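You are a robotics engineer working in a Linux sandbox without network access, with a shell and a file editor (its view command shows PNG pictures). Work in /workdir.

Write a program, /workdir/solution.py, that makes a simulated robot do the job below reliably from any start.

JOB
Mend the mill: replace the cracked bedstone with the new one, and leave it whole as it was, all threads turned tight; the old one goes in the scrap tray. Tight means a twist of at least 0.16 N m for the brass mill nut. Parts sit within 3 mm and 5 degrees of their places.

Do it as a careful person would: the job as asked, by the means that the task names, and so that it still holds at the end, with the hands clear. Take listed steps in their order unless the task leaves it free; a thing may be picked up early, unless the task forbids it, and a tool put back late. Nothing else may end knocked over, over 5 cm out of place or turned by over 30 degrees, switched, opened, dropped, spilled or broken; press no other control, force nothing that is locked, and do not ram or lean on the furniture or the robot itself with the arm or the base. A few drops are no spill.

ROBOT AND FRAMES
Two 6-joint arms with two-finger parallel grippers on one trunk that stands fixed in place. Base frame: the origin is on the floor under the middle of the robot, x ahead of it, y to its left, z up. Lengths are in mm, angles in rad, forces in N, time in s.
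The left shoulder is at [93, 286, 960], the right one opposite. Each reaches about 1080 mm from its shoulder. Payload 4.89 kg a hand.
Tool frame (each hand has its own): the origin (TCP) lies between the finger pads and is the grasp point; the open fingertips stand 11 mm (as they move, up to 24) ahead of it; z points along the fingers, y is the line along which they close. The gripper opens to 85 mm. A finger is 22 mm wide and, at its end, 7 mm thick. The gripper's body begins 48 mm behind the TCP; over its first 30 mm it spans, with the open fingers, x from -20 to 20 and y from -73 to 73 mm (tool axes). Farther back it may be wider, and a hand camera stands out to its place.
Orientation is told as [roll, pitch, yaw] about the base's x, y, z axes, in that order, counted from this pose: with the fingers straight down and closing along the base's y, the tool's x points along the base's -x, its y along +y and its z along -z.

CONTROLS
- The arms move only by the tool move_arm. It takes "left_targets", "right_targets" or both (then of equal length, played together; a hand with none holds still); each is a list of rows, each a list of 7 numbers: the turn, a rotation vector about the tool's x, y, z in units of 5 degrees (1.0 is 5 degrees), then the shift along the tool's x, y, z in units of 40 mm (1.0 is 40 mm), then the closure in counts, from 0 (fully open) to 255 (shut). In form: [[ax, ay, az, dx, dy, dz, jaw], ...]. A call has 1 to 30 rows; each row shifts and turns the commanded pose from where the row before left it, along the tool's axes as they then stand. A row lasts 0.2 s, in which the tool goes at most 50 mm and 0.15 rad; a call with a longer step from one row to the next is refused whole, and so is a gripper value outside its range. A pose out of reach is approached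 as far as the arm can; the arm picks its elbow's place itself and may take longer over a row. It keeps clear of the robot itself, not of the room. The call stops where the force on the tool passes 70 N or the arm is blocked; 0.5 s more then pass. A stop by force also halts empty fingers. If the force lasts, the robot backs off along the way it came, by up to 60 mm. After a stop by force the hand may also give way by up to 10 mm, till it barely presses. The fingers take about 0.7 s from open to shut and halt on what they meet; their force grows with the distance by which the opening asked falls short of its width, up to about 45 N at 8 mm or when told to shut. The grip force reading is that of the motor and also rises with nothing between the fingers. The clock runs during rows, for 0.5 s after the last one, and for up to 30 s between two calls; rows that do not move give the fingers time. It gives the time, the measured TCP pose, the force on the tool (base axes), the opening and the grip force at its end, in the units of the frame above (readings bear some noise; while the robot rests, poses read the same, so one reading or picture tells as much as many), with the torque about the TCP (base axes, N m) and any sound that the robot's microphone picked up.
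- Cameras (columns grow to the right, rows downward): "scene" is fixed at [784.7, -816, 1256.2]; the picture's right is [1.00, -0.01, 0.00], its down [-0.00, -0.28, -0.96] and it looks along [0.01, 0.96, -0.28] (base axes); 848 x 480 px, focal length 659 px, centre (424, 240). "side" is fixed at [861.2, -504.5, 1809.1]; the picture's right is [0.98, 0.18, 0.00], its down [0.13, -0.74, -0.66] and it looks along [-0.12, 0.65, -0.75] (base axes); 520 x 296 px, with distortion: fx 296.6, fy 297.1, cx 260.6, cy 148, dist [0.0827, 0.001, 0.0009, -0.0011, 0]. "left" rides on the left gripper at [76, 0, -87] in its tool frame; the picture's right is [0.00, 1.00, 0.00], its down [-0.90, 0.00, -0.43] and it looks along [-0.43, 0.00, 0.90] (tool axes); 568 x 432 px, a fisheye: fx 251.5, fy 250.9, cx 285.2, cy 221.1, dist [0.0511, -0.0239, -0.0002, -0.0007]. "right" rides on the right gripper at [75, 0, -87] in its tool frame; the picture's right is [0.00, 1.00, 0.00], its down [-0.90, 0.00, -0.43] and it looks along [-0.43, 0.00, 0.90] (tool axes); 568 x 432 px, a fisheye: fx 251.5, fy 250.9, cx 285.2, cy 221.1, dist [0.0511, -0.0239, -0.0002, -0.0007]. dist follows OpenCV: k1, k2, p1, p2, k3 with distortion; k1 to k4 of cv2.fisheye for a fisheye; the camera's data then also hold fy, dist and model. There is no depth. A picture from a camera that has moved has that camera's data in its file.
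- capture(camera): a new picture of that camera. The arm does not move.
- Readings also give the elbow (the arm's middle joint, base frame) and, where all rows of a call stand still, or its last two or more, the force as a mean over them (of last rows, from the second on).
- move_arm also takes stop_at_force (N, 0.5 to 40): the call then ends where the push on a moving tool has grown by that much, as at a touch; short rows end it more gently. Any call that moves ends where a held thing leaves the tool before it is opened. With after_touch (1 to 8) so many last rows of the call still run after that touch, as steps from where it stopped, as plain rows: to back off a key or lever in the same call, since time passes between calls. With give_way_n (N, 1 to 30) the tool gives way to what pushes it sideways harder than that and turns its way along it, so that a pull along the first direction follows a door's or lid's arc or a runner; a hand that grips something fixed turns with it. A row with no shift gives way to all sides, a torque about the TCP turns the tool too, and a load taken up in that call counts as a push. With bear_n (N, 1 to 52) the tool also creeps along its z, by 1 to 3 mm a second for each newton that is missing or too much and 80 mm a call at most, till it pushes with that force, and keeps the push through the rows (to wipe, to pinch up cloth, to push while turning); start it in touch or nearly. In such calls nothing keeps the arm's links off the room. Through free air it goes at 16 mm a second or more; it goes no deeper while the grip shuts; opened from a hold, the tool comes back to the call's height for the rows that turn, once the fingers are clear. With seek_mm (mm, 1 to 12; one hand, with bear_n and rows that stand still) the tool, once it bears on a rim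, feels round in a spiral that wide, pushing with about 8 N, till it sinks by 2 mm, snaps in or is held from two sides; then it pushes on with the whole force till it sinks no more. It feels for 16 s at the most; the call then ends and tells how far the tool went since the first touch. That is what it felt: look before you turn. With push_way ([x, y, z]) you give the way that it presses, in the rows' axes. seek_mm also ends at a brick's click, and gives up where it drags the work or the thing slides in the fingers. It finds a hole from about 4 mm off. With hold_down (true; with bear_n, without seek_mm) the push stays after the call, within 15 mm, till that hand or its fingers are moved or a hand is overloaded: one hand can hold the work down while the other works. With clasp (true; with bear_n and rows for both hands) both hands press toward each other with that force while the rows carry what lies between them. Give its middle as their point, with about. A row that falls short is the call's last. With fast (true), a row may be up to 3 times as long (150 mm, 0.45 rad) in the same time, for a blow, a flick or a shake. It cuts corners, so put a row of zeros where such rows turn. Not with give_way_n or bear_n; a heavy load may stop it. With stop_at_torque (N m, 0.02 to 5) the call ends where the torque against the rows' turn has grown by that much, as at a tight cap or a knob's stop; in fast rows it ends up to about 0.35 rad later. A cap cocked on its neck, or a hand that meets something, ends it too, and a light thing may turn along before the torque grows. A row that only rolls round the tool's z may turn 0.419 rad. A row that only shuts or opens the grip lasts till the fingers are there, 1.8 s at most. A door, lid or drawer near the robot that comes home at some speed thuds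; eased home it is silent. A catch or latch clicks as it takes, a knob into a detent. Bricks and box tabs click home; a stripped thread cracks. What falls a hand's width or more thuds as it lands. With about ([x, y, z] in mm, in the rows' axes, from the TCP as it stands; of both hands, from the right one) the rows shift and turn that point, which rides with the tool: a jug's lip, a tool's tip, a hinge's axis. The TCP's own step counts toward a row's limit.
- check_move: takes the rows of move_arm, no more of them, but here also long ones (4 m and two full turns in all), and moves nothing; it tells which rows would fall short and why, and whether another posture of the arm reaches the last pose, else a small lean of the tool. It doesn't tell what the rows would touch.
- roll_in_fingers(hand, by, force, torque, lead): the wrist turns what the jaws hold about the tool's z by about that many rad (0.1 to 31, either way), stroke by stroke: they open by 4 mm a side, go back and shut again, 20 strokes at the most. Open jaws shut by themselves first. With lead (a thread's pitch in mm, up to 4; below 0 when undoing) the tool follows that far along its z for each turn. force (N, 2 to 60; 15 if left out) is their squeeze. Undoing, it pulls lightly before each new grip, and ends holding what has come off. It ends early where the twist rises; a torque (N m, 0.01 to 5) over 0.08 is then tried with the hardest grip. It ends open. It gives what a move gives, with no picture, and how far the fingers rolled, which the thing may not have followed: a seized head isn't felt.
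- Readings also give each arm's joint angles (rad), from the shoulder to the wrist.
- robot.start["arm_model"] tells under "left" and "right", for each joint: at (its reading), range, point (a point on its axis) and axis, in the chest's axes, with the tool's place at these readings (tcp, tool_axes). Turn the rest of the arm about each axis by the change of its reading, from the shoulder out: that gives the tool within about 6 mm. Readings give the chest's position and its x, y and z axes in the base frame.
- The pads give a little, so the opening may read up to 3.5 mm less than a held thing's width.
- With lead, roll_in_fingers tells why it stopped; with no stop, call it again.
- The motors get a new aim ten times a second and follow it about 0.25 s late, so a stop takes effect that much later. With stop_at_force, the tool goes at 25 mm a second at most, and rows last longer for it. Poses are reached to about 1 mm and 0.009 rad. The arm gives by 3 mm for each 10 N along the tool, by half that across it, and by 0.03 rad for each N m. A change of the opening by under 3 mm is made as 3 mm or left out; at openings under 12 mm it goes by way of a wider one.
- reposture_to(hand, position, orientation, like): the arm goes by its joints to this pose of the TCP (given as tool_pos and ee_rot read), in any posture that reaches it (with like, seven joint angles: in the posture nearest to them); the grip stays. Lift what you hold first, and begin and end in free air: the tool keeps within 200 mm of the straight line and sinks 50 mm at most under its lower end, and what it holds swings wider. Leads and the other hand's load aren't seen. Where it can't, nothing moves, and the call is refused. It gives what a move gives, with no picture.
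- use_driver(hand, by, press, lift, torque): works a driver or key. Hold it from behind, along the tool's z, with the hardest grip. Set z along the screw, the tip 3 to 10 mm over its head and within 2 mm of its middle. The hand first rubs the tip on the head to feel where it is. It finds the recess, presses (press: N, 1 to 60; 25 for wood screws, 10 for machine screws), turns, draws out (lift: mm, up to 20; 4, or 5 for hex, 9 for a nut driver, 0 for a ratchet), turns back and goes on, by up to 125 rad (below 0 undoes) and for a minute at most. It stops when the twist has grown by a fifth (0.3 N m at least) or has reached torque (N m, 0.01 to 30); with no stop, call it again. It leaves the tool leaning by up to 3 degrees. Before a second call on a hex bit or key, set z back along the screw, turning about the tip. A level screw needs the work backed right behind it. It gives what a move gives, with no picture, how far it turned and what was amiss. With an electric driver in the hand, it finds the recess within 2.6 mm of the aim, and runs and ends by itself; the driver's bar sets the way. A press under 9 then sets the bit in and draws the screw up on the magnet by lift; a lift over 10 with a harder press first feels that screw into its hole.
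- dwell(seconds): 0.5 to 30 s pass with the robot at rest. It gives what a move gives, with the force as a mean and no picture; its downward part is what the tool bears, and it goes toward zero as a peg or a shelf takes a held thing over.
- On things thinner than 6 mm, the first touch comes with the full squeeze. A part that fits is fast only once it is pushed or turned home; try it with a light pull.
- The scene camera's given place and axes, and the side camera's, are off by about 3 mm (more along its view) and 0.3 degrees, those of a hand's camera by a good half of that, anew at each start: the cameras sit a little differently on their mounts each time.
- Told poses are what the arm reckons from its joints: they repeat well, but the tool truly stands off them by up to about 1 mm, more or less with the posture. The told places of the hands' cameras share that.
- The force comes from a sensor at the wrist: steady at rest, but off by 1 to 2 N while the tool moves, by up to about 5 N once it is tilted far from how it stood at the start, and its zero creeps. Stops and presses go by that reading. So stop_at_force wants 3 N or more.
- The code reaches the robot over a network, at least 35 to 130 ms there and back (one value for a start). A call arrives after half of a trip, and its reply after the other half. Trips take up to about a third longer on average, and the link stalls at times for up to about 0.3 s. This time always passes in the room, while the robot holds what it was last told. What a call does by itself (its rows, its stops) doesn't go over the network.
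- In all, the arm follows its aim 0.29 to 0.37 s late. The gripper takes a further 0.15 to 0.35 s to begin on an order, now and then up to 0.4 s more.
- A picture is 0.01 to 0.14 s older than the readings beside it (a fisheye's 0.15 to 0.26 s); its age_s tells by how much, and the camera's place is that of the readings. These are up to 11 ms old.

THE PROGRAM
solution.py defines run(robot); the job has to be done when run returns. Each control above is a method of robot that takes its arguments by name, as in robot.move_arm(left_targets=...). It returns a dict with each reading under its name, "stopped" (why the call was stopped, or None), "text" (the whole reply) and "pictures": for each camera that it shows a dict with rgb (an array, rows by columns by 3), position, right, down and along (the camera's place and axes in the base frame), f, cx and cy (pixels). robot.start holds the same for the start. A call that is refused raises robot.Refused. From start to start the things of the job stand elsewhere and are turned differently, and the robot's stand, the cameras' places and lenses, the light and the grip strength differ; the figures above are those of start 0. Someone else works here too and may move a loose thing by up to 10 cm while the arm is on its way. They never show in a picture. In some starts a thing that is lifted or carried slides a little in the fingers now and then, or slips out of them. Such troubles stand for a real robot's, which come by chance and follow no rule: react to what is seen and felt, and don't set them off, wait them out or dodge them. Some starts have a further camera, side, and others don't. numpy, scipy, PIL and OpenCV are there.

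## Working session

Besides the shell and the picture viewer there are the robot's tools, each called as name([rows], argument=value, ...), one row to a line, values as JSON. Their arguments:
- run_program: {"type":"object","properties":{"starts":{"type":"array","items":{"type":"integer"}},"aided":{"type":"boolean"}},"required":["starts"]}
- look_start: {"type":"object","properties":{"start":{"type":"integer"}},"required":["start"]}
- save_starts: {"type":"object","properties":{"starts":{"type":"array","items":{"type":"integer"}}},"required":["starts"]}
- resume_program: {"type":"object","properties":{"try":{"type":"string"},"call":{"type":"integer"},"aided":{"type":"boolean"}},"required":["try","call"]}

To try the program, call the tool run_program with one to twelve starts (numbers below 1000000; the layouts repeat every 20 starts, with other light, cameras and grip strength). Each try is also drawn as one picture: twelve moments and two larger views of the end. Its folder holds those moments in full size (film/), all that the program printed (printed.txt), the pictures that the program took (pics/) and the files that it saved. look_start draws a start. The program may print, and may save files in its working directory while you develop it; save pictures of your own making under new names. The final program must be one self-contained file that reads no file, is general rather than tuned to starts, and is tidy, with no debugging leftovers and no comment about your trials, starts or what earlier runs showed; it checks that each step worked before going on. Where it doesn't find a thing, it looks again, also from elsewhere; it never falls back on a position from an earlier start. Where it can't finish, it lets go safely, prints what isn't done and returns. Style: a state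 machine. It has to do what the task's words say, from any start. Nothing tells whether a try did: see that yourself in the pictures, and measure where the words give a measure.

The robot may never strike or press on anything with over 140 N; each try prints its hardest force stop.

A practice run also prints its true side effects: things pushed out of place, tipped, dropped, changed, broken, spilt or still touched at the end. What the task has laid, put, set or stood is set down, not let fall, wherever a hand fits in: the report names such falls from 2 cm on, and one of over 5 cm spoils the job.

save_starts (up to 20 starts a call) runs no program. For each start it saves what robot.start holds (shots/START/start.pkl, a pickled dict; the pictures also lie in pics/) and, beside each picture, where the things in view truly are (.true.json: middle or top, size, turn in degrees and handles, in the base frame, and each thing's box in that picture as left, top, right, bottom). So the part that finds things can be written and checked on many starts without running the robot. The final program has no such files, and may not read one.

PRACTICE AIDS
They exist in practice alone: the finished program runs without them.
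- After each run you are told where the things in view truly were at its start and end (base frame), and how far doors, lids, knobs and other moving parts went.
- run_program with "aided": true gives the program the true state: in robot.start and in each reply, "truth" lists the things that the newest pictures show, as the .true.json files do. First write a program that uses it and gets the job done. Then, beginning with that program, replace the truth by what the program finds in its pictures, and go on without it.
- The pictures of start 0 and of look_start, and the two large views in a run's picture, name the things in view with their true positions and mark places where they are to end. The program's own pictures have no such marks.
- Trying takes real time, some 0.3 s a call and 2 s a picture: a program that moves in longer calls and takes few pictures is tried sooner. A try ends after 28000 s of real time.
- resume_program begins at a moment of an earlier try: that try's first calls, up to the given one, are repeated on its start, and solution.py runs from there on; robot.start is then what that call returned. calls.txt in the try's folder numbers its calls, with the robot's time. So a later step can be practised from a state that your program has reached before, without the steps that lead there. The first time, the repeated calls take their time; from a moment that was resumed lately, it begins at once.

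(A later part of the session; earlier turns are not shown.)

```bash
cd /workdir/dev; cat src/30_arm.py src/40_bench.py
```

```text
# ---------------------------------------------------------------- the hand's shape and the arm's reach

FULL_OPENING = 85.3
PADS_AHEAD = 8.0        # from the TCP to the middle of the pads when they hold a part
PAD_HALF_WIDTH = 11.0
UPPER_ARM = 425.0
FOREARM = 392.0
WRIST_ASIDE = 134.0     # how far the wrist runs beside the plane of the arm's links
WRIST_LINK = 100.0
WRIST_BEHIND = 242.0    # from the wrist's centre to the TCP
ROLL_RANGE = 2.75       # how far the last joint is turned either way


def fingertip(opening):
    """How far the fingertips stand ahead of the TCP: their links swing forward as they close."""
    return math.sqrt(57.15 ** 2 - (opening / 2 - 5.2) ** 2) - 32.2


def hand_bodies(opening):
    """Convex pieces of the gripper that its camera can see, as points in the tool frame."""
    half, tip = opening / 2, fingertip(opening)

    def slab(*sections):
        corners = [[(x, y, z) for x in (-depth, depth) for y in span] for depth, span, z in sections]
        return np.vstack([np.linspace(a, b, 5).reshape(-1, 3) for a, b in zip(corners, corners[1:])])

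    pad = slab((11.5, (half - 1, half + 8), tip), (14, (half - 1, half + 14), tip - 38))
    links = slab((20, (half - 2, half + 32), tip - 36), (20, (2, 75), -70), (20, (2, 75), -95))
    return [pad, links, pad * [1, -1, 1], links * [1, -1, 1], slab((20, (-42, 42), -47), (38, (-42, 42), -90))]


def fingertip_corners(opening):
    return np.array([(x, y * (opening / 2 + 4), fingertip(opening) - 5) for x in (-6, 6) for y in (-1, 1)])


def hand_balls(opening):
    """Balls that hold the gripper and its camera, as rows of (x, y, z, radius) in the tool frame."""
    half, tip = opening / 2, fingertip(opening)
    finger = np.array([(0, half + 6, tip - 22, 13), (0, half + 14, tip - 46, 20), (0, 48, -68, 26)])
    body = [(0, 0, -88, 42), (0, 0, -135, 42), (0, 0, -185, 42), (80, 0, -99, 26), (-42, 0, -99, 26)]
    return np.vstack([np.c_[fingertip_corners(opening), [7] * 4], finger, finger * [1, -1, 1, 1], body])


@dataclass(frozen=True, eq=False)
class Pose:
    """The TCP's place, the way that the hand faces, and how far its fingers lean that way.

    Place and azimuth may be arrays of many poses."""
    point: np.ndarray
    azimuth: float
    lean: float = 0.0

    @property
    def axes(self):
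        ahead, cos, sin = heading(self.azimuth), math.cos(self.lean), math.sin(self.lean)
        return np.stack([-cos * ahead - sin * UP, np.cross(UP, ahead), sin * ahead - cos * UP], -1)

    def placed(self, points):
        """Points of the tool frame, in the base frame."""
        return self.point[..., None, :] + np.einsum("...ij,kj->...ki", self.axes, points)

    def shifted(self, by):
        return replace(self, point=self.point + by)

    def at_height(self, height):
        return self.shifted((height - self.point[2]) * UP)

    def towards(self, other, share):
        mix = lambda a, b: a + share * (b - a)
        return Pose(mix(self.point, other.point), mix(self.azimuth, other.azimuth), mix(self.lean, other.lean))


@dataclass(frozen=True, eq=False)
class Grasp:
    """How the hand holds a part: the point of the part's axis that is `height` over its base is at `point`, in the
    tool frame. Where only one azimuth of the hand suits, `turn` is the part's yaw past it."""
    shape: Shape
    lean: float
    width: float
    height: float
    point: np.ndarray
    turn: float = None
    play: float = 0.0       # how much narrower than `width` the part may turn out to be

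    @property
    def wide(self):
        return self.width + 16

    def pose(self, base, azimuth):
        held = Pose(base + self.height * UP, azimuth, self.lean)
        return held.shifted(-held.axes @ self.point)


def usual_grasp(shape):
    return Grasp(shape, shape.lean, 2 * shape.radius, shape.grip, np.array([0.0, 0.0, PADS_AHEAD]))


def fitting_grasps(shape):
    """Grasps in which a part goes onto the spindle or off it; the crank's arm has to run between the fingers."""
    return [replace(usual_grasp(shape), turn=turn) for turn in ((0.0, math.pi) if shape is CRANK else (None,))]


def spare_grasps(shape):
    """Further grasps on a part that stands on the bench: with another lean, or on the crank's knob."""
    if shape is not CRANK:
        return [replace(usual_grasp(shape), lean=lean) for lean in (0.0, 0.35, STONE_LEAN) if lean != shape.lean]
    return [Grasp(shape, 0.0, 2 * KNOB_RADIUS, KNOB_HEIGHT - 6, CRANK_ARM * heading(-turn) + PADS_AHEAD * UP, turn)
            for turn in np.arange(4) * math.pi / 2]


def waist_height(shape, tilt):
    return Fallen(shape, np.zeros(3), tilt=tilt).on_axis(shape.waist)[2]


def fallen_grasp(part, side, lean, room_after=15.0):
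    """A grasp across a fallen part's axis from one side, with the pads' lowest corner off the bench.

    Leaning the other way, that corner hangs `room_after` under the part's waist. The crank is taken by its knob."""
    shape, height, sin = part.shape, waist_height(part.shape, part.tilt), math.sin(lean)
    width, aside = (2 * KNOB_RADIUS, CRANK_ARM) if shape is CRANK else (2 * shape.radius, 0.0)
    room = min(height - 2, 12)
    off_middle = (room_after - room) * sin
    from_tip = (room - PAD_HALF_WIDTH * abs(sin) + off_middle * sin) / math.cos(lean)
    point = np.array([off_middle, -side * aside, fingertip(width) - from_tip])
    return Grasp(shape, lean, width, height, point, side * math.pi / 2 if part.tilt % math.pi else None)


def tipping_grasps(part, side):
    """The grasps in which a fallen part is taken up, and set down tipped back by up to a quarter turn."""
    angle = np.clip(part.tilt, -math.pi / 2, math.pi / 2)
    after = waist_height(part.shape, part.tilt - angle)
    take = fallen_grasp(part, side, -side * angle / 2, min(after + 1, 15))
    return take, replace(take, lean=-take.lean, height=after)


def carrying_grasps(part):
    """Grasps in which a fallen part can be carried elsewhere: across its axis, anyhow, or by the crank's arm."""
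    grasps = [fallen_grasp(part, side, lean) for side in (1, -1) for lean in (0.0, 0.35, STONE_LEAN)]
    if abs(math.sin(part.tilt)) < 0.4:
        return [replace(grasp, turn=None) for grasp in grasps]
    if part.shape is not CRANK:
        narrow, broad = sorted((2 * part.shape.radius, part.shape.height))
        return grasps + [replace(grasp, turn=None, width=broad + 3, play=broad + 3 - narrow) for grasp in grasps[:3]]
    along, aside = CRANK_ARM / 2, (CRANK_ARM_HEIGHT / 2 - CRANK.waist) * math.sin(part.tilt)
    return grasps + [replace(grasps[0], width=CRANK_ARM_HEIGHT, turn=turn,
                             point=np.array([side * along, side * aside, fingertip(CRANK_ARM_HEIGHT) - 11]))
                     for side, turn in ((1, 0.0), (-1, math.pi))]


class Arm:
    """The geometry of one arm."""

    def __init__(self, name, start):
        self.name = name
        self.side = 1 if name == "left" else -1
        self.root = start["chest position"] + np.array(start["arm_model"][name]["point"][0]) @ start["chest axes"]

    def radial(self, point):
        """The azimuth at which the hand faces straight along the arm at this point."""
        offset = point - self.root
        aside = np.arcsin(WRIST_ASIDE / np.maximum(apart(point, self.root), WRIST_ASIDE))
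        return np.arctan2(offset[..., 1], offset[..., 0]) + self.side * aside

    def unwind(self, point, azimuth):
        """The same azimuth, counted so that the last joint gets there without passing its stop."""
        return self.radial(point) + wrap(azimuth - self.radial(point))

    def wrist(self, pose):
        """The wrist's centre, the end of the forearm, and the azimuth of the links' plane."""
        fingers = pose.axes[..., 2]
        centre = pose.point - WRIST_BEHIND * fingers
        plane = self.radial(centre)
        normal = heading(plane + math.pi / 2)
        link = np.cross(fingers, normal)
        link /= np.linalg.norm(link, axis=-1, keepdims=True)
        return centre, centre - WRIST_LINK * link + self.side * WRIST_ASIDE * normal, plane

    def slack(self, pose):
        """How much farther the arm could stretch in this pose."""
        return UPPER_ARM + FOREARM - np.linalg.norm(self.wrist(pose)[1] - self.root, axis=-1)

    def within_reach(self, pose):
        """The pose, drawn toward the arm's root as far as it has to be."""
        while self.slack(pose) < 6:
            pose = pose.shifted(-4 * heading(self.wrist(pose)[2]))
        return pose

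    def balls(self, pose, opening):
        """Centres and radii of balls that hold the hand, the wrist and the lower forearm."""
        hand = hand_balls(opening)
        centre, end, plane = self.wrist(pose)
        bend = end - self.side * WRIST_ASIDE * heading(plane + math.pi / 2)
        up_arm = self.root + 150 * UP - end
        up_arm /= np.linalg.norm(up_arm, axis=-1, keepdims=True)
        wrist = [centre, (centre + bend) / 2, *np.linspace(bend, end, 4)[:-1]]
        forearm = np.linspace(end, end + 240 * up_arm, 7)
        centres = np.concatenate([pose.placed(hand[:, :3]), np.stack([*wrist, *forearm], -2)], -2)
        return centres, np.r_[hand[:, 3], [48.0] * len(wrist), [64.0] * len(forearm)]


# ---------------------------------------------------------------- the bench

MAP_SPAN = 560.0
MAP_CELL = 4.0
CLEAR_OF_MILL = SPINDLE_TOP + 24


class Bench:
    """What is known of the bench: where its wood is clear, and where the things of the job stand."""

    def __init__(self, views, things):
        self.things = {thing.shape: thing for thing in things}
        self.stack = list(WORN_STACK)
        self.crank_yaw = self.things[CRANK].yaw
        self.amiss = set()      # parts that are at their goal, but have to be put there again
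        self.grid = plane_grid(self.mill.base, MAP_SPAN, MAP_CELL)
        for view in views:
            view.cover([body for thing in things for body in thing.bodies()])
        votes = np.array([view.read("wood", self.grid) for view in views])
        seen = np.isfinite(votes).any(0)
        wood = ndimage.median_filter(known_mean(votes, 0), 3) > 0.58
        flecks, _ = ndimage.label(seen & ~wood)
        wood |= (flecks > 0) & (np.bincount(flecks.ravel())[flecks] < 25)
        gaps = {thing.shape: thing.gap(self.grid) for thing in things}
        shaded = (np.min(list(gaps.values()), 0) < 20) | (gaps[MILL] < 48)
        patches, _ = ndimage.label(ndimage.binary_opening(wood | shaded, iterations=3))
        patch = patches == patches[len(patches) // 2, len(patches) // 2]
        self.depth = self.depth_from_front(wood)
        self.clear_radius = MAP_CELL * ndimage.distance_transform_edt(np.pad(patch & (self.depth > 0), 1))[1:-1, 1:-1]
        clutter = seen & (self.depth > 20) & ~wood & ~shaded
        self.clutter_gap = MAP_CELL * ndimage.distance_transform_edt(~clutter)
        self.clutter_top = self.level + np.minimum(40 + MAP_CELL * ndimage.distance_transform_edt(clutter), 100)
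        self.snags = 0.5 * (self.clutter_gap < 7)   # how likely a fingertip is to meet something there

    def depth_from_front(self, wood):
        """How far each cell lies behind the front edge: the line before the mill where the wood begins."""
        angles, depths = np.radians(np.arange(-90.0, 91.0)), np.arange(-280, -40, MAP_CELL)
        inward, along = heading(angles[:, None, None]), heading(angles[:, None, None] + math.pi / 2)
        lines = self.mill.base + depths[:, None, None] * inward + np.linspace(-300, 300, 61)[:, None] * along
        rise = ndimage.gaussian_filter1d(self.lookup(wood, lines).mean(-1), 2.0, axis=1, order=1)
        angle, depth = peaks(rise, 1, 3)[0]
        return (self.grid - self.mill.base) @ heading(angles[angle]) - depths[depth]

    @property
    def mill(self):
        return self.things[MILL]

    @property
    def level(self):
        return self.mill.base[2]

    def seat(self, shape):
        return self.mill.base + shape.seat * UP

    def scrapped(self):
        stone = self.things.get(OLD_STONE)
        return stone is not None and bool(self.things[TRAY].gap(stone.base) < -OLD_STONE.radius + 6)

    def note(self, thing):
        """Take in where a thing stands now; what is on the mill or in the tray goes along with it."""
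        for shape in {MILL: self.stack, TRAY: [OLD_STONE] * self.scrapped()}.get(thing.shape, []):
            rider = self.things[shape]
            self.things[shape] = replace(rider, base=rider.base + thing.base - self.things[thing.shape].base)
        self.things[thing.shape] = thing

    def take(self, shape):
        """The part is off the bench and off the mill."""
        self.things.pop(shape, None)
        self.amiss.discard(shape)
        self.stack = [part for part in self.stack if part is not shape]

    def let_fall(self, thing, over_spindle):
        """The part is out of the fingers: down the spindle, or else somewhere near the thing's place."""
        self.take(thing.shape)
        self.note(replace(thing, base=self.seat(thing.shape) if over_spindle else self.ground(thing.base)))
        self.amiss.add(thing.shape)
        if over_spindle:
            self.stack.append(thing.shape)

    def ground(self, point):
        """The point of the bench, or of the tray's floor, under this one."""
        return np.r_[point[:2], self.level + TRAY_FLOOR * (self.things[TRAY].gap(point) < 0)]

    def cluttered(self, point):
        """Whether there was no bare wood at this point when the job began."""
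        return self.lookup(self.clear_radius, point) == 0

    def block(self, thing):
        """Put nothing down any more where this thing would stand."""
        self.clear_radius = np.clip(thing.gap(self.grid), 0, self.clear_radius)

    def snag(self, points):
        """The fingers met something at one of these points."""
        self.snags += np.min([apart(self.grid, point) for point in points], 0) < 10

    def lookup(self, table, points):
        index = np.clip(np.rint((points - self.grid[0, 0]) / MAP_CELL).astype(int), 0, len(table) - 1)
        return table[index[..., 0], index[..., 1]]


# ---------------------------------------------------------------- choosing grips and places

HOVER = 70.0            # how far over a place on the bench the hand stops to look
OTHER_HAND_COST = 2.5
DETOUR_COST = 5.0


class Goal(Enum):
    BENCH = auto()
    TRAY = auto()
    MILL = auto()


@dataclass(frozen=True, eq=False)
class Hold:
    """A grasp on a part that stands at `base`; `strain` tells how awkward it is."""
    arm: Arm
    grasp: Grasp
    base: np.ndarray
    azimuth: float
    strain: float

    @property
    def pose(self):
        return self.grasp.pose(self.base, self.azimuth)


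@dataclass(frozen=True, eq=False)
class Errand:
    """One part carried by one hand; `onward` is the arm and the grasp that will take it on from the bench."""
    arm: Arm
    take: Grasp
    put: Grasp
    goal: Goal
    cost: float
    onward: tuple = None
    tipping: bool = False   # the part is a fallen one

    @property
    def shape(self):
        return self.take.shape


def shortfall(value, wanted, scale):
    return (np.maximum(wanted - value, 0) / scale) ** 2


def elbow_gap(thing, points):
    """Level distance of points from a thing; a fallen one claims more room, for a leaning hand."""
    return thing.gap(points) - (40 if thing.tilt else 0)


def cheapest(errands):
    return min(errands, key=lambda errand: errand.cost)


class Planner:
    """Chooses hands, grips and places that are within reach and keep clear of the other things."""

    def __init__(self, bench, main, other):
        self.bench, self.main = bench, main
        self.arms = {main: 0.0, other: OTHER_HAND_COST}

    def strain(self, arm, grasp, base, azimuth):
        """How awkward it is to hold a part that stands at `base`; infinite where it can't be done."""
        bench, pose, lean = self.bench, grasp.pose(base, azimuth), abs(grasp.lean)
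        centres, radii = arm.balls(pose, grasp.wide)
        on_mill = bool(np.all(apart(base, bench.mill.base) < 1))
        others = [thing for shape, thing in bench.things.items()
                  if shape is not grasp.shape and not (on_mill and shape in (MILL, *bench.stack))]
        room = np.min([thing.distance(centres) - radii for thing in others], (0, -1))
        over = np.maximum(centres[..., 2] - bench.lookup(bench.clutter_top, centres), 0)
        clutter_room = np.min(np.hypot(bench.lookup(bench.clutter_gap, centres), over) - radii, -1)
        raised = pose.shifted((CLEAR_OF_MILL - grasp.shape.seat if on_mill else HOVER) * UP)
        slack = np.minimum(arm.slack(pose), arm.slack(raised))
        twist = abs(wrap(azimuth - arm.radial(base)))
        snags = 0 if on_mill else bench.lookup(bench.snags, pose.placed(fingertip_corners(grasp.wide))).sum(-1)
        cost = ((twist * (0.7 + 1.5 * lean)) ** 2 + shortfall(slack, 40, 18) + 4 * snags + grasp.play / 4
                + shortfall(room, 26, 9) + shortfall(clutter_room, 20, 11))
        return np.where((slack > 6) & (room > -2) & (twist < ROLL_RANGE - 2 * lean), cost, np.inf)

    def best_hold(self, arm, grasp, bases, azimuths=None, extra=0.0):
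        """The least awkward of these places and azimuths."""
        bases = np.reshape(bases, (-1, 1, 3))
        if azimuths is None:
            azimuths = arm.radial(bases) + np.linspace(-1.6, 1.6, 33)
        azimuths = arm.unwind(bases, azimuths + np.zeros((len(bases), 1)))
        cost = self.strain(arm, grasp, bases, azimuths) + extra
        row, column = np.unravel_index(np.argmin(cost), cost.shape)
        return Hold(arm, grasp, bases[row, 0], float(azimuths[row, column]), float(cost[row, column]))

    def pick(self, arm, grasp):
        """How to take a part from where it is."""
        thing = self.bench.things[grasp.shape]
        return self.best_hold(arm, grasp, thing.base, None if grasp.turn is None else thing.yaw - grasp.turn)

    def fit(self, grasp, turn):
        """How to hold a part on its seat: the crank pointing as it did, the nut ready for its first half turn."""
        seat, azimuth = self.bench.seat(grasp.shape), None
        if grasp.shape is CRANK:
            azimuth = self.bench.crank_yaw - turn
        elif grasp.shape is NUT:
            azimuth = self.main.radial(seat) + 1.0
        return self.best_hold(self.main, grasp, seat, azimuth)

    def scrap(self, arm, grasp):
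        """Where in the tray, and how, to lay the cracked stone."""
        tray = self.bench.things[TRAY]
        bases = plane_grid(tray.base + TRAY_FLOOR * UP, 32, 4.0).reshape(-1, 3)
        bases = bases[tray.gap(bases) < -OLD_STONE.radius - TRAY_WALL - 5]
        return self.best_hold(arm, grasp, bases, extra=(apart(bases, tray.base)[:, None] / 16) ** 2)

    def park(self, arm, grasp, onward=None, turn=None):
        """Where on clear wood, and how, to put a part whose yaw is `turn` past the hand's azimuth."""
        bench, shape = self.bench, grasp.shape
        bases = bench.grid[::3, ::3][bench.clear_radius[::3, ::3] > shape.radius + 18]
        bases = bases[apart(bases, bench.mill.base) < 400][:, None]
        if not len(bases):
            raise Trouble("there is no clear place on the bench")
        azimuths = arm.radial(bases) + np.linspace(-1.2, 1.2, 9)
        if turn is None:
            turn = grasp.turn or 0.0
        others = [thing for thing in bench.things.values() if thing.shape is not shape]
        reserved = self.reserved(shape)
        spare, gaps = [], []
        for offset, radius, height in Thing(shape, np.zeros(3)).posts():
            points = bases + offset[0] * heading(azimuths + turn)
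            spare.append(bench.lookup(bench.clear_radius, points) - radius)
            gaps += [elbow_gap(thing, points) - radius for thing in others]
            gaps += [np.hypot(apart(points, centre), max(centre[2] - bench.level - height, 0)) - size - radius + 15
                     for centre, size in reserved]
        spare, gap = np.min(spare, 0), np.min(gaps, 0)
        cost = (shortfall(spare, 50, 20) + shortfall(gap, 55, 20) + shortfall(bench.lookup(bench.depth, bases), 115, 35)
                + (apart(bases, bench.mill.base) / 300) ** 2)
        if onward:
            heir, next_grasp = onward
            faces = heir.radial(bases) if next_grasp.turn is None else azimuths + turn - next_grasp.turn
            cost += self.strain(heir, next_grasp, bases, faces)
        return self.best_hold(arm, grasp, bases, azimuths, np.where((spare > 14) & (gap > 22), cost, np.inf))

    def reserved(self, shape):
        """Balls of room that the leaning hand will need for the stones, other than this one."""
        bench, holds = self.bench, []
        if shape is not OLD_STONE and not bench.scrapped():
            holds.append(min((self.scrap(arm, usual_grasp(OLD_STONE)) for arm in self.arms),
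                             key=lambda hold: hold.strain + self.arms[hold.arm]))
        holds += [self.pick(self.main, usual_grasp(stone)) for stone in (NEW_STONE, RUNNER)
                  if stone is not shape and stone in bench.things and stone not in bench.stack]
        if not shape.lean and RUNNER in bench.stack and OLD_STONE in bench.stack:
            holds.append(self.park(self.main, usual_grasp(RUNNER)))
        balls = []
        for hold in holds:
            if math.isfinite(hold.strain):
                balls += [*zip(*hold.arm.balls(hold.pose, hold.grasp.wide)), (hold.base, hold.grasp.shape.radius)]
        return [(centre, size) for centre, size in balls if centre[2] - size < bench.level + 80]

    def errand(self, shape, goal):
        """The easiest way to get an upright part to its goal, or to a place from where that is easier."""
        fitting = fitting_grasps(shape)
        grasps = fitting if shape in self.bench.stack else fitting + spare_grasps(shape)
        picks = {(arm, grasp): self.pick(arm, grasp).strain + cost
                 for arm, cost in self.arms.items() for grasp in grasps}
        if goal is Goal.TRAY:
            puts = {(arm, grasp): self.scrap(arm, grasp).strain for arm, grasp in picks}
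        elif goal is Goal.MILL:
            puts = {(self.main, grasp): self.fit(grasp, grasp.turn).strain for grasp in fitting}
        else:
            puts = {(self.main, grasp): 0.0 for grasp in grasps}
        best = cheapest(Errand(arm, grasp, grasp, goal, picks[arm, grasp] + puts[arm, grasp]) for arm, grasp in puts)
        onward = min(puts, key=puts.get)
        rest = DETOUR_COST + puts[onward]
        if best.cost < rest or goal is Goal.BENCH:
            return best
        detours = [Errand(arm, grasp, grasp, Goal.BENCH, cost + self.park(arm, grasp, onward).strain + rest, onward)
                   for (arm, grasp), cost in picks.items() if math.isfinite(cost)]
        return cheapest([best, *detours])

    def righting(self, part):
        """The easiest way to tip a fallen part back by up to a quarter turn, or to a place where that can be done."""
        errands = []
        for (arm, cost), side in itertools.product(self.arms.items(), (1, -1)):
            take, put = tipping_grasps(part, side)
            cost += self.park(arm, put).strain
            errands.append(Errand(arm, take, put, Goal.BENCH, cost + self.pick(arm, take).strain, tipping=True))
            carry = min((self.pick(arm, grasp) for grasp in carrying_grasps(part)), key=lambda hold: hold.strain)
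            cost += DETOUR_COST + carry.strain + self.park(arm, carry.grasp, (arm, take)).strain
            errands.append(Errand(arm, carry.grasp, carry.grasp, Goal.BENCH, cost, (arm, take), tipping=True))
        return cheapest(errands)

    def making_room(self, part):
        """Errands that take loose parts away from round this one."""
        bench = self.bench
        loose = [thing for shape, thing in bench.things.items()
                 if shape in MENDED_STACK and shape not in (part.shape, *bench.stack) and not thing.tilt]
        return [self.errand(thing.shape, Goal.BENCH) for thing in loose
                if min(elbow_gap(part, base) - radius for base, radius, _ in thing.posts()) < 45]

    def next_errand(self):
        """What to carry next, or None once the mill is built up again."""
        errand = self.due_errand()
        if errand and not math.isfinite(errand.cost):
            return cheapest([errand, *self.making_room(self.bench.things[errand.shape])])
        return errand

    def due_errand(self):
        bench, stack = self.bench, self.bench.stack
        for thing in bench.things.values():
            if thing.tilt:
                return self.righting(thing)
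        if NEW_STONE not in stack:
            fetch = self.errand(NEW_STONE, Goal.MILL)
            if fetch.goal is Goal.BENCH:
                return fetch
        if OLD_STONE in stack[:-1] or bench.amiss.intersection(stack[:-1]):
            return self.errand(stack[-1], Goal.BENCH)
        if OLD_STONE in bench.amiss or not bench.scrapped():
            scrap = self.errand(OLD_STONE, Goal.TRAY)
            if math.isfinite(scrap.cost) or not bench.scrapped():
                return scrap
        if bench.amiss.intersection(stack):
            return self.errand(stack[-1], Goal.MILL)
        return self.errand(MENDED_STACK[len(stack)], Goal.MILL) if stack != MENDED_STACK else None
```

```bash
cd /workdir/dev; cat src/50_hand.py; cat -n src/60_job.py | head -230
```

```text
# ---------------------------------------------------------------- moving a hand

TRAVEL_HEIGHT = 240.0   # of the TCP over the bench: hand and part then clear the mill
REST_HEIGHT = 400.0
ROW_SHIFT = 45.0
ROW_TURN = 0.135
ROW_ROLL = 0.41
SQUEEZE = 10.0          # how much narrower than the part the fingers are asked to close
SIDEWAYS_GIVE = 0.15    # mm for each newton


class Hand:
    """One gripper with its camera."""

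    def __init__(self, robot, name):
        self.robot, self.name, self.arm = robot, name, Arm(name, robot.start)
        self.readings = robot.start
        self.mount = np.zeros(6)
        self.width = FULL_OPENING
        self.level = NOMINAL_BENCH

    def read(self, name):
        return np.array(self.readings[f"{self.name}_{name}"], float)

    @property
    def axes(self):
        return Rotation.from_euler("xyz", self.read("ee_rot")).as_matrix() @ np.diag([-1.0, 1.0, -1.0])

    @property
    def pose(self):
        point, (_, across, fingers) = self.read("tool_pos"), self.axes.T
        azimuth = float(self.arm.unwind(point, math.atan2(-across[0], across[1])))
        return Pose(point, azimuth, math.atan2(fingers @ heading(azimuth), -fingers[2]))

    def holds(self, grasp):
        return -5.0 - grasp.play < self.read("opening") - grasp.width < 3.0 and self.read("grip_force") > 10

    def row(self, turn=(0, 0, 0), shift=(0, 0, 0)):
        closure = 255 * (1 - np.clip(self.width / FULL_OPENING, 0, 1))
        return np.r_[np.divide(turn, math.radians(5)), np.divide(shift, 40), closure].tolist()

    def play(self, rows, **options):
        """Run the rows; tells whether a stop that was asked for ended them."""
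        for first in range(0, len(rows), 30):
            try:
                self.readings = self.robot.move_arm(**{f"{self.name}_targets": rows[first:first + 30]}, **options)
            except self.robot.Refused as refusal:
                raise Trouble(f"a move was refused: {refusal}") from refusal
            if self.readings["stopped"]:
                if not options:
                    raise Trouble(f"the {self.name} hand was stopped: {self.readings['stopped']}")
                return True
        return False

    def rows_through(self, poses, step):
        start, axes, rows = self.pose, self.axes, []
        point = start.point
        for goal in poses:
            turn = math.hypot(goal.azimuth - start.azimuth, goal.lean - start.lean)
            count = math.ceil(max(np.linalg.norm(goal.point - start.point) / step, turn / ROW_TURN, 1))
            for share in np.arange(1, count + 1) / count:
                pose = start.towards(goal, share)
                rows.append(self.row(Rotation.from_matrix(axes.T @ pose.axes).as_rotvec(), (pose.point - point) @ axes))
                point, axes = pose.point, pose.axes
            start = goal
        return rows

    def move(self, *poses):
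        """Go straight from pose to pose through free air."""
        self.play(self.rows_through(poses, ROW_SHIFT))

    def settle(self, pose):
        """Take out what is left of the way to the pose, and come to rest there."""
        self.play(self.rows_through([pose], ROW_SHIFT) + [self.row()])

    def feel(self, pose, step, force):
        """Go slowly to the pose; tells whether something was touched on the way."""
        return self.play(self.rows_through([pose], step), stop_at_force=force)

    def nudge(self, shift):
        self.play([self.row(shift=shift @ self.axes)])

    def travel(self, goal):
        """Go to the pose; unless it is near, by way of a height that clears the mill."""
        here, height = self.pose, self.level + TRAVEL_HEIGHT
        turn = abs(goal.azimuth - here.azimuth) + abs(goal.lean - here.lean)
        near = apart(here.point, goal.point) < 12 and turn < 0.25
        raised = [self.arm.within_reach(pose.at_height(height)) for pose in (here, goal) if pose.point[2] < height - 5]
        self.move(*([] if near else raised), goal)
        self.settle(goal)

    def rise(self):
        """Go carefully straight up, to a height that clears the mill."""
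        if self.pose.point[2] < self.level + TRAVEL_HEIGHT - 5:
            self.feel(self.arm.within_reach(self.pose.at_height(self.level + TRAVEL_HEIGHT)), 5, 10)

    def rest(self):
        """Draw back to the arm's own side of the robot."""
        place = np.r_[self.arm.root[:2] + [360, 0], self.level + REST_HEIGHT]
        if np.linalg.norm(self.pose.point - place) > 10:
            self.travel(Pose(place, 0.0))

    def set_width(self, width):
        self.width = width
        self.play([self.row()])

    def grip(self, grasp):
        """Close on a part."""
        self.set_width(grasp.width - grasp.play - SQUEEZE)
        if not self.holds(grasp):
            raise Trouble(f"the {grasp.shape.name} isn't between the fingers")

    def give_way(self, unloaded):
        """Shift along a sideways force that has come since the `unloaded` reading."""
        push = (self.read("wrist_force") - unloaded) * [1, 1, 0]
        if np.linalg.norm(push) > 2.5:
            self.nudge(SIDEWAYS_GIVE * push)

    def roll_to(self, twist, pace=ROW_ROLL, height=None, **options):
        """Roll the upright hand to this twist from its radial azimuth.

        It goes to the given height meanwhile, or else follows the nut's thread."""
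        pose = self.pose
        angle = pose.azimuth - self.arm.radial(pose.point) - twist
        sink = angle * THREAD_PITCH / math.tau if height is None else pose.point[2] - height
        count = math.ceil(abs(angle) / pace + 1e-6)
        return self.play([self.row((0, 0, angle / count), (0, 0, sink / count))] * count, **options)

    def tug(self):
        """Pull lightly upward; tells whether what the hand holds is fast."""
        return self.feel(self.pose.shifted(6 * UP), 1.0, 3.5)

    def seek(self, span):
        """Press down lightly and feel round for the hole."""
        self.play([self.row()] * 3, bear_n=8, seek_mm=span, push_way=(-UP @ self.axes).tolist())

    def view(self, picture):
        view = View(picture)
        view.remount(self.mount)
        view.cover([self.read("tool_pos") + body @ self.axes.T for body in hand_bodies(float(self.read("opening")))])
        return view

    def look(self):
        return self.view(self.robot.capture(camera=self.name)["pictures"][self.name])


     1	# ---------------------------------------------------------------- the job
     2	
     3	# Stands of the hand for a look, as (turn from the radial azimuth, TCP ahead, TCP to the left, TCP height, lean).
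     4	SURVEY = [(1.05, 20, 110, 300, 0.0), (0.0, -6, 0, 210, STONE_LEAN), (0.0, 50, 0, 300, 0.0),
     5	          (-1.05, 20, -110, 300, 0.0), (-2.7, 0, 0, 215, 0.0)]
     6	WIDE_LOOKS = [(turn, 60, 0, 300, 0.0) for turn in (1.05, -1.05)]
     7	CLOSE_LOOKS = [(turn, -60, 0, TRAVEL_HEIGHT, 0.0) for turn in (2.1, 0.0, -2.1)]
     8	SURE = 0.38             # least quality of a match that is believed
     9	FAINT = 0.27            # the same for one that is worth a closer look
    10	MOVED_SPAN = 130.0
    11	MOST_SLIDE = 20.0       # how far a part can slide down in the fingers and still be held
    12	SNUG_TORQUE = 0.08
    13	TIGHT_TORQUE = 0.25
    14	MOST_STROKES = 12
    15	MOST_TROUBLES = 15
    16	MOST_ERRANDS = 60
    17	MOST_REFITS = 2
    18	
    19	
    20	class State(Enum):
    21	    SURVEY = auto()
    22	    CHOOSE = auto()
    23	    APPROACH = auto()
    24	    GRIP = auto()
    25	    UNSCREW = auto()
    26	    LIFT = auto()
    27	    LAY_DOWN = auto()
    28	    THREAD_ON = auto()
    29	    SCREW = auto()
    30	    SEARCH = auto()
    31	    INSPECT = auto()
    32	    RECOVER = auto()
    33	    GIVE_UP = auto()
    34	    DONE = auto()
    35	
    36	
    37	class Job:
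    38	    """The state machine: each state is the method of its name, which returns the next state."""
    39	
    40	    def __init__(self, robot):
    41	        self.robot = robot
    42	        self.hands = {name: Hand(robot, name) for name in ("left", "right")}
    43	        self.hand = self.bench = self.planner = self.errand = None
    44	        self.turn = None        # while a part is in the hand: its yaw past the hand's azimuth
    45	        self.troubles = self.errands = self.refits = 0
    46	
    47	    def run(self):
    48	        state = State.SURVEY
    49	        while state is not State.DONE:
    50	            try:
    51	                state = getattr(self, state.name.lower())()
    52	            except Trouble as trouble:
    53	                print(f"{state.name.lower()}: {trouble}")
    54	                self.troubles += 1
    55	                state = State.RECOVER if self.troubles < MOST_TROUBLES else State.GIVE_UP
    56	
    57	    # ------------------------------------------------------------ looking
    58	
    59	    def use(self, arm):
    60	        """Work with this arm's hand from now on; the other one makes room."""
    61	        self.hand = self.hands[arm.name]
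    62	        for hand in self.hands.values():
    63	            if hand is not self.hand:
    64	                hand.rest()
    65	
    66	    def look_from(self, centre, turn, ahead, left, height, lean):
    67	        arm = self.hand.arm
    68	        azimuth = float(arm.radial(centre)) + turn
    69	        place = centre + ahead * heading(azimuth) + left * heading(azimuth + math.pi / 2) + height * UP
    70	        self.hand.travel(arm.within_reach(Pose(place, azimuth, lean)))
    71	        return self.hand.look()
    72	
    73	    def look_around(self, shape, centre, span, views=()):
    74	        """Find an upright thing in these views, or else from new ones over `centre` and round it."""
    75	        found = locate(views, shape, centre, span) if views else None
    76	        for offset, stand in itertools.product([np.zeros(3), *ring(min(span / 2, 220), 0.0, 4)], WIDE_LOOKS):
    77	            if found and found.quality > SURE:
    78	                break
    79	            found = locate([self.look_from(centre + offset, *stand)], shape, centre, span)
    80	        if not found or found.quality <= SURE:
    81	            raise Trouble(f"the {shape.name} is nowhere to be seen")
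    82	        return found
    83	
    84	    def spot_part(self, shape, centre, stands, span, least=SURE):
    85	        """Look about `centre` for a loose part that may lie in any way; None where it isn't seen."""
    86	        bench, views = self.bench, [self.look_from(centre, *stand) for stand in stands]
    87	        for view in views:
    88	            view.cover([body for thing in bench.things.values() if thing.shape not in (shape, TRAY)
    89	                        for body in thing.bodies()])
    90	        found = [how_it_lies(views, replace(spot, base=bench.ground(spot.base)))
    91	                 for spot in spots(views, shape, centre, span, 6)]
    92	        best = best_of(replace(part, quality=part.quality - 0.15 * bench.cluttered(part.base)) for part in found)
    93	        return best if best and best.quality > least else None
    94	
    95	    def find_part(self, shape, centre):
    96	        """Find a loose part at `centre` or round it, and make sure from close by how it lies; or None."""
    97	        centre = np.r_[centre[:2], self.bench.level]
    98	        part = self.spot_part(shape, centre, CLOSE_LOOKS, 200)
    99	        if part and apart(part.base, centre) < 60:
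   100	            return part
   101	        offsets = [np.zeros(3), *ring(220, 0.0, 6)]
   102	        farther = (self.spot_part(shape, centre + offset, WIDE_LOOKS, 250, FAINT) for offset in offsets)
   103	        guesses = filter(None, itertools.chain([part], farther))
   104	        return next(filter(None, (self.spot_part(shape, guess.base, CLOSE_LOOKS, 30) for guess in guesses)), None)
   105	
   106	    def in_hand(self):
   107	        """The carried part, where it is if it hasn't slid in the fingers."""
   108	        grasp, pose = self.errand.put, self.hand.pose
   109	        return Thing(grasp.shape, pose.point + pose.axes @ grasp.point - grasp.height * UP, pose.azimuth + self.turn)
   110	
   111	    def has_moved(self, shape, tolerance):
   112	        """Look at a thing from here and note its place; tells whether that isn't where it was thought to be."""
   113	        known, stand, view = self.bench.things[shape], self.hand.pose, self.hand.look()
   114	        if self.turn is not None:
   115	            view.cover(self.in_hand().bodies())
   116	        found = align([view], known)
   117	        if found.quality < SURE + 0.1 and not known.tilt:
   118	            found = best_of(filter(None, [found, locate([view], shape, known.base, MOVED_SPAN)]))
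   119	        if found.quality < SURE:
   120	            loose = shape not in (MILL, TRAY)
   121	            found = self.find_part(shape, known.base) if loose else self.look_around(shape, known.base, 2 * MOVED_SPAN)
   122	            if not found or found.tilt != known.tilt:
   123	                raise Trouble(f"the {shape.name} doesn't lie as it did")
   124	            self.hand.travel(stand)
   125	        turned = (shape in (TRAY, CRANK) or known.tilt % math.pi) and abs(wrap(found.yaw - known.yaw)) > 0.2
   126	        moved = apart(found.base, known.base) > tolerance or turned
   127	        if moved or shape is not MILL:
   128	            self.bench.note(found)
   129	        return moved
   130	
   131	    def hover(self, plan, rise, watched):
   132	        """Stand over the planned hold, planning anew until the watched thing is seen where the plan has it."""
   133	        for _ in range(5):
   134	            hold = plan()
   135	            if not math.isfinite(hold.strain):
   136	                raise Trouble(f"there is no room to hold the {hold.grasp.shape.name}")
   137	            self.hand.travel(hold.pose.shifted(rise * UP))
   138	            if not watched or not self.has_moved(watched, 5.0):
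   139	                return hold
   140	        raise Trouble(f"the {watched.name} is never where it was last seen")
   141	
   142	    # ------------------------------------------------------------ handling
   143	
   144	    def gauge_nut(self, mill):
   145	        """The height of the nut's top, felt with shut fingers."""
   146	        hand = self.hand
   147	        top = Pose(mill.base + (NUT.seat + NUT.height + fingertip(0)) * UP, float(hand.arm.radial(mill.base)))
   148	        hand.travel(top.shifted(25 * UP))
   149	        hand.set_width(0.0)
   150	        hand.feel(top.shifted(7 * UP), 5, 4)
   151	        touched = hand.feel(top.shifted(-8 * UP), 1.5, 4)
   152	        height = hand.pose.point[2] - fingertip(0) + 0.7
   153	        hand.move(top.shifted(25 * UP))
   154	        hand.width = FULL_OPENING
   155	        if not touched:
   156	            raise Trouble("the nut isn't there to be felt")
   157	        return height
   158	
   159	    def check_held(self):
   160	        if not self.hand.holds(self.errand.take):
   161	            raise Trouble(f"the {self.errand.shape.name} slipped from the fingers")
   162	
   163	    def release(self, thing):
   164	        """Let go of the part where it now stands, and draw the hand up."""
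   165	        hand = self.hand
   166	        hand.set_width(self.errand.put.wide)
   167	        self.turn = None
   168	        self.bench.note(thing)
   169	        on_mill = thing.shape in self.bench.stack
   170	        hand.move(hand.pose.shifted((CLEAR_OF_MILL - thing.shape.seat if on_mill else HOVER) * UP))
   171	
   172	    def regrip_nut(self, twist, raised=1.0):
   173	        """Let go of the nut on the spindle, and take it again at this twist, so far over its seat."""
   174	        hand, grasp = self.hand, self.errand.take
   175	        hand.set_width(grasp.wide - 6)
   176	        hand.roll_to(twist, height=grasp.pose(self.bench.seat(NUT), 0.0).point[2] + raised)
   177	        unloaded = hand.read("wrist_force")
   178	        hand.grip(grasp)
   179	        hand.give_way(unloaded)
   180	
   181	    def takes_thread(self):
   182	        """Give the nut its first half turn; tells whether it then holds on the spindle."""
   183	        hand = self.hand
   184	        hand.roll_to(-ROLL_RANGE, pace=0.19, stop_at_torque=SNUG_TORQUE)
   185	        if hand.tug():
   186	            return True
   187	        hand.roll_to(1.0, height=hand.pose.point[2])
   188	        return False
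   189	
   190	    def undone(self):
   191	        """What is still to be done, in words."""
   192	        bench = self.bench
   193	        if not bench:
   194	            return ["the mill and its parts weren't all found"]
   195	        faults = [f"the {part.name} isn't on the mill" for part in MENDED_STACK if part not in bench.stack]
   196	        faults += [f"the {part.name} doesn't sit right" for part in bench.stack if part in bench.amiss]
   197	        return faults + ["the cracked bedstone isn't in the scrap tray"] * (not bench.scrapped())
   198	
   199	    # ------------------------------------------------------------ the states
   200	
   201	    def survey(self):
   202	        """Find the mill, trim the hand's camera on it, and map the bench."""
   203	        pictures = self.robot.start["pictures"]
   204	        views = [View(pictures["scene"]), *(Hand(self.robot, name).view(pictures[name]) for name in self.hands)]
   205	        for guess in mill_candidates(views, NOMINAL_BENCH):
   206	            main, other = sorted((hand.arm for hand in self.hands.values()), key=lambda arm: apart(arm.root, guess))
   207	            self.use(main)
   208	            views = [self.look_from(guess, *SURVEY[0])]
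   209	            mill = locate(views, MILL, guess, 2 * MOVED_SPAN)
   210	            if mill and mill.quality > SURE:
   211	                break
   212	        else:
   213	            raise Trouble("the mill is nowhere to be seen")
   214	        views += [self.look_from(mill.base, *stand) for stand in SURVEY[1:]]
   215	        if align(views[-1:], mill, step=3.0).quality < SURE:
   216	            raise Trouble("the mill isn't where it was first seen")
   217	        _, mill = calibrate(views, mill, 10.0)
   218	        level = self.gauge_nut(mill) - NUT.seat - NUT.height
   219	        self.hand.mount, mill = calibrate(views, Thing(MILL, np.r_[mill.base[:2], level]), 0.3)
   220	        for hand in self.hands.values():
   221	            hand.level = level
   222	        yaw = crank_yaw(views, mill)
   223	        things = [mill, *(Thing(shape, mill.base + shape.seat * UP, yaw) for shape in WORN_STACK)]
   224	        del views[1]
   225	        things += [self.look_around(shape, mill.base, span, views) for shape, span in ((NEW_STONE, 480), (TRAY, 600))]
   226	        self.bench = Bench(views, things)
   227	        self.planner = Planner(self.bench, main, other)
   228	        return State.CHOOSE
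   229	
   230	    def choose(self):
```

```bash
cd /workdir/dev; cat -n src/60_job.py | tail -n +231
```

```text
   231	        """Decide which part is carried next, by which hand, and where to."""
   232	        self.errand = self.planner.next_errand()
   233	        self.errands += 1
   234	        if not self.errand:
   235	            return State.INSPECT
   236	        if self.errands > MOST_ERRANDS or not math.isfinite(self.errand.cost):
   237	            print(f"There is no way to move the {self.errand.shape.name} where it has to go.")
   238	            return State.GIVE_UP
   239	        self.use(self.errand.arm)
   240	        return State.APPROACH
   241	
   242	    def approach(self):
   243	        """Bring the open fingers round the part."""
   244	        hand, grasp, shape = self.hand, self.errand.take, self.errand.shape
   245	        on_mill = shape in self.bench.stack
   246	        hand.width = grasp.wide
   247	        rise = CLEAR_OF_MILL - shape.seat if on_mill else HOVER
   248	        hold = self.hover(lambda: self.planner.pick(hand.arm, grasp), rise, MILL if on_mill else shape)
   249	        thing, azimuth = self.bench.things[shape], hold.azimuth
   250	        if grasp.turn is not None:
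   251	            azimuth += wrap(thing.yaw - grasp.turn - azimuth)
   252	        pose = grasp.pose(thing.base, azimuth)
   253	        hand.settle(pose.shifted(rise * UP))
   254	        if hand.feel(pose, 5, 6):
   255	            if hand.pose.point[2] > pose.point[2] + 4:
   256	                self.bench.snag(hand.pose.placed(fingertip_corners(grasp.wide)))
   257	                raise Trouble(f"the fingers met something on their way to the {shape.name}")
   258	            pose = pose.at_height(hand.pose.point[2] + 2)
   259	        hand.settle(pose)
   260	        return State.UNSCREW if on_mill and shape is NUT else State.GRIP
   261	
   262	    def grip(self):
   263	        self.hand.grip(self.errand.take)
   264	        return State.LIFT
   265	
   266	    def unscrew(self):
   267	        """Undo the nut stroke by stroke, with a light pull, until it comes away."""
   268	        hand = self.hand
   269	        for stroke in range(MOST_STROKES):
   270	            self.regrip_nut(-ROLL_RANGE, min(stroke * THREAD_PITCH * ROLL_RANGE / math.pi, THREAD_LENGTH))
   271	            hand.nudge(1.0 * UP)
   272	            hand.roll_to(ROLL_RANGE)
   273	            if not hand.tug():
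   274	                return State.LIFT
   275	        raise Trouble("the nut doesn't come off")
   276	
   277	    def lift(self):
   278	        """Raise the part, off the spindle if it is on it."""
   279	        hand, shape = self.hand, self.errand.shape
   280	        thing = self.bench.things[shape]
   281	        rise = CLEAR_OF_MILL - shape.seat if shape in self.bench.stack else HOVER
   282	        height, unloaded = hand.pose.point[2] + rise, hand.read("wrist_force")
   283	        self.turn = thing.yaw - hand.pose.azimuth
   284	        self.bench.take(shape)
   285	        for _ in range(4):
   286	            caught = hand.feel(hand.pose.at_height(height), 5, 8)
   287	            self.check_held()
   288	            if not caught:
   289	                return State.THREAD_ON if self.errand.goal is Goal.MILL else State.LAY_DOWN
   290	            hand.give_way(unloaded)
   291	        hand.feel(hand.pose.at_height(height - rise), 2.5, 4)
   292	        hand.set_width(self.errand.take.wide)
   293	        raise Trouble(f"the {shape.name} sticks")
   294	
   295	    def lay_down(self):
   296	        """Set the part down in the tray or on clear wood."""
   297	        hand, errand, shape = self.hand, self.errand, self.errand.shape
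   298	        if errand.goal is Goal.TRAY:
   299	            self.hover(lambda: self.planner.scrap(hand.arm, errand.put), HOVER, TRAY)
   300	            hold = self.hover(lambda: self.planner.scrap(hand.arm, errand.put), HOVER, None)
   301	        else:
   302	            hold = self.hover(lambda: self.planner.park(hand.arm, errand.put, errand.onward, self.turn), HOVER, None)
   303	        touched = hand.feel(hold.pose.shifted(10 * UP), 5, 4) or hand.feel(hold.pose.shifted(-12 * UP), 2, 4)
   304	        self.check_held()
   305	        thing = replace(self.in_hand(), base=np.r_[self.in_hand().base[:2], hold.base[2]])
   306	        if not touched or hand.pose.point[2] - hold.pose.point[2] > MOST_SLIDE:
   307	            self.bench.block(thing)
   308	            raise Trouble(f"the {shape.name} doesn't come down where it should")
   309	        self.release(thing)
   310	        return State.SEARCH if errand.tipping else State.CHOOSE
   311	
   312	    def thread_on(self):
   313	        """Lower the part over the spindle onto its seat."""
   314	        hand, shape = self.hand, self.errand.shape
   315	        seated = self.hover(lambda: self.planner.fit(self.errand.put, self.turn), CLEAR_OF_MILL - shape.seat, MILL).pose
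   316	        tip = SPINDLE_TOP - shape.seat
   317	        hand.feel(seated.shifted((tip + 7) * UP), 5, 4)
   318	        for _ in range(4):
   319	            touched = hand.feel(hand.pose.at_height(seated.point[2] - 10), 2.5, 4)
   320	            self.check_held()
   321	            down = touched and hand.pose.point[2] - seated.point[2] < (THREAD_LENGTH + 2 if shape is NUT else MOST_SLIDE)
   322	            if not down:
   323	                hand.seek(6)
   324	            if shape is NUT:
   325	                down = self.takes_thread()
   326	            if down:
   327	                break
   328	        else:
   329	            raise Trouble(f"the {shape.name} doesn't go onto the spindle")
   330	        self.check_held()
   331	        self.bench.stack.append(shape)
   332	        thing = Thing(shape, self.bench.seat(shape), hand.pose.azimuth + self.turn)
   333	        if shape is not NUT:
   334	            self.release(thing)
   335	            return State.CHOOSE
   336	        self.turn = None
   337	        self.bench.note(thing)
   338	        self.bench.amiss.add(NUT)
   339	        return State.SCREW
   340	
   341	    def screw(self):
   342	        """Run the nut down its thread and tighten it."""
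   343	        hand = self.hand
   344	        for _ in range(MOST_STROKES):
   345	            self.regrip_nut(ROLL_RANGE)
   346	            if not hand.roll_to(-ROLL_RANGE, pace=0.19, stop_at_torque=SNUG_TORQUE):
   347	                continue
   348	            self.regrip_nut(0.0)
   349	            idle = hand.read("ft_torque")[2]
   350	            for twist in np.arange(1, 25) * -0.05:
   351	                hand.roll_to(twist)
   352	                if hand.read("ft_torque")[2] - idle > TIGHT_TORQUE:
   353	                    self.bench.amiss.discard(NUT)
   354	                    self.release(self.bench.things[NUT])
   355	                    return State.CHOOSE
   356	        raise Trouble("the nut doesn't get tight")
   357	
   358	    def search(self):
   359	        """Find out where and how the errand's part lies now."""
   360	        shape = self.errand.shape
   361	        self.hand.rise()
   362	        self.hand.width = FULL_OPENING
   363	        part = self.find_part(shape, self.bench.things[shape].base)
   364	        if not part:
   365	            print(f"The {shape.name} is nowhere to be seen.")
   366	            self.bench.take(shape)
   367	            return State.GIVE_UP
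   368	        self.bench.note(part)
   369	        return State.CHOOSE
   370	
   371	    def inspect(self):
   372	        """Check the nut's height, the crank's way and the stone in the tray, and draw the hands clear."""
   373	        bench = self.bench
   374	        self.use(self.planner.main)
   375	        if abs(self.gauge_nut(bench.mill) - bench.level - NUT.seat - NUT.height) > 2.0:
   376	            bench.amiss.add(NUT)
   377	        views = [self.look_from(bench.mill.base, *stand) for stand in SURVEY]
   378	        if abs(wrap(crank_yaw(views, bench.mill) - bench.crank_yaw)) > math.radians(4):
   379	            bench.amiss.add(CRANK)
   380	        views = [self.look_from(bench.things[TRAY].base, *WIDE_LOOKS[0])]
   381	        for shape in (TRAY, OLD_STONE):
   382	            bench.note(self.look_around(shape, bench.things[shape].base, MOVED_SPAN, views))
   383	        if self.undone():
   384	            self.refits += 1
   385	            return State.CHOOSE if self.refits <= MOST_REFITS else State.GIVE_UP
   386	        self.hand.rest()
   387	        print("The mill is mended and the cracked bedstone lies in the scrap tray.")
   388	        return State.DONE
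   389	
   390	    def recover(self):
   391	        """Get the hand clear after a trouble, and go on from what is then the case."""
   392	        hand, bench, errand = self.hand, self.bench, self.errand
   393	        if not errand:
   394	            if hand:
   395	                hand.rise()
   396	            return State.CHOOSE if bench else State.SURVEY
   397	        shape = errand.shape
   398	        if self.turn is not None:
   399	            if hand.holds(errand.take):
   400	                hand.rise()
   401	                self.errand = replace(errand, goal=Goal.BENCH)
   402	                return State.LAY_DOWN
   403	            bench.let_fall(self.in_hand(), over_spindle=apart(self.in_hand().base, bench.mill.base) < 8)
   404	            self.turn = None
   405	        elif shape in bench.amiss and hand.read("opening") < errand.take.width - 5:
   406	            bench.let_fall(bench.things[shape], over_spindle=False)
   407	        hand.set_width(errand.take.wide)
   408	        hand.rise()
   409	        return State.CHOOSE if shape in bench.stack else State.SEARCH
   410	
   411	    def give_up(self):
   412	        """Set down what the hand still holds, draw it clear, and tell what isn't done."""
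   413	        hand = self.hand
   414	        try:
   415	            if self.turn is not None and hand.holds(self.errand.take):
   416	                hand.rise()
   417	                hand.travel(self.planner.park(hand.arm, self.errand.put, turn=self.turn).pose.shifted(HOVER * UP))
   418	                hand.feel(hand.pose.at_height(hand.level), 3, 4)
   419	            if self.errand:
   420	                hand.set_width(max(hand.width, self.errand.take.wide))
   421	            if hand:
   422	                hand.rise()
   423	                hand.rest()
   424	        except Trouble as trouble:
   425	            print(f"give_up: {trouble}")
   426	        print(f"Not done: {'; '.join(self.undone()) or 'the last check of the mill'}.")
   427	        return State.DONE
   428	
   429	
   430	def run(robot):
   431	    Job(robot).run()
```

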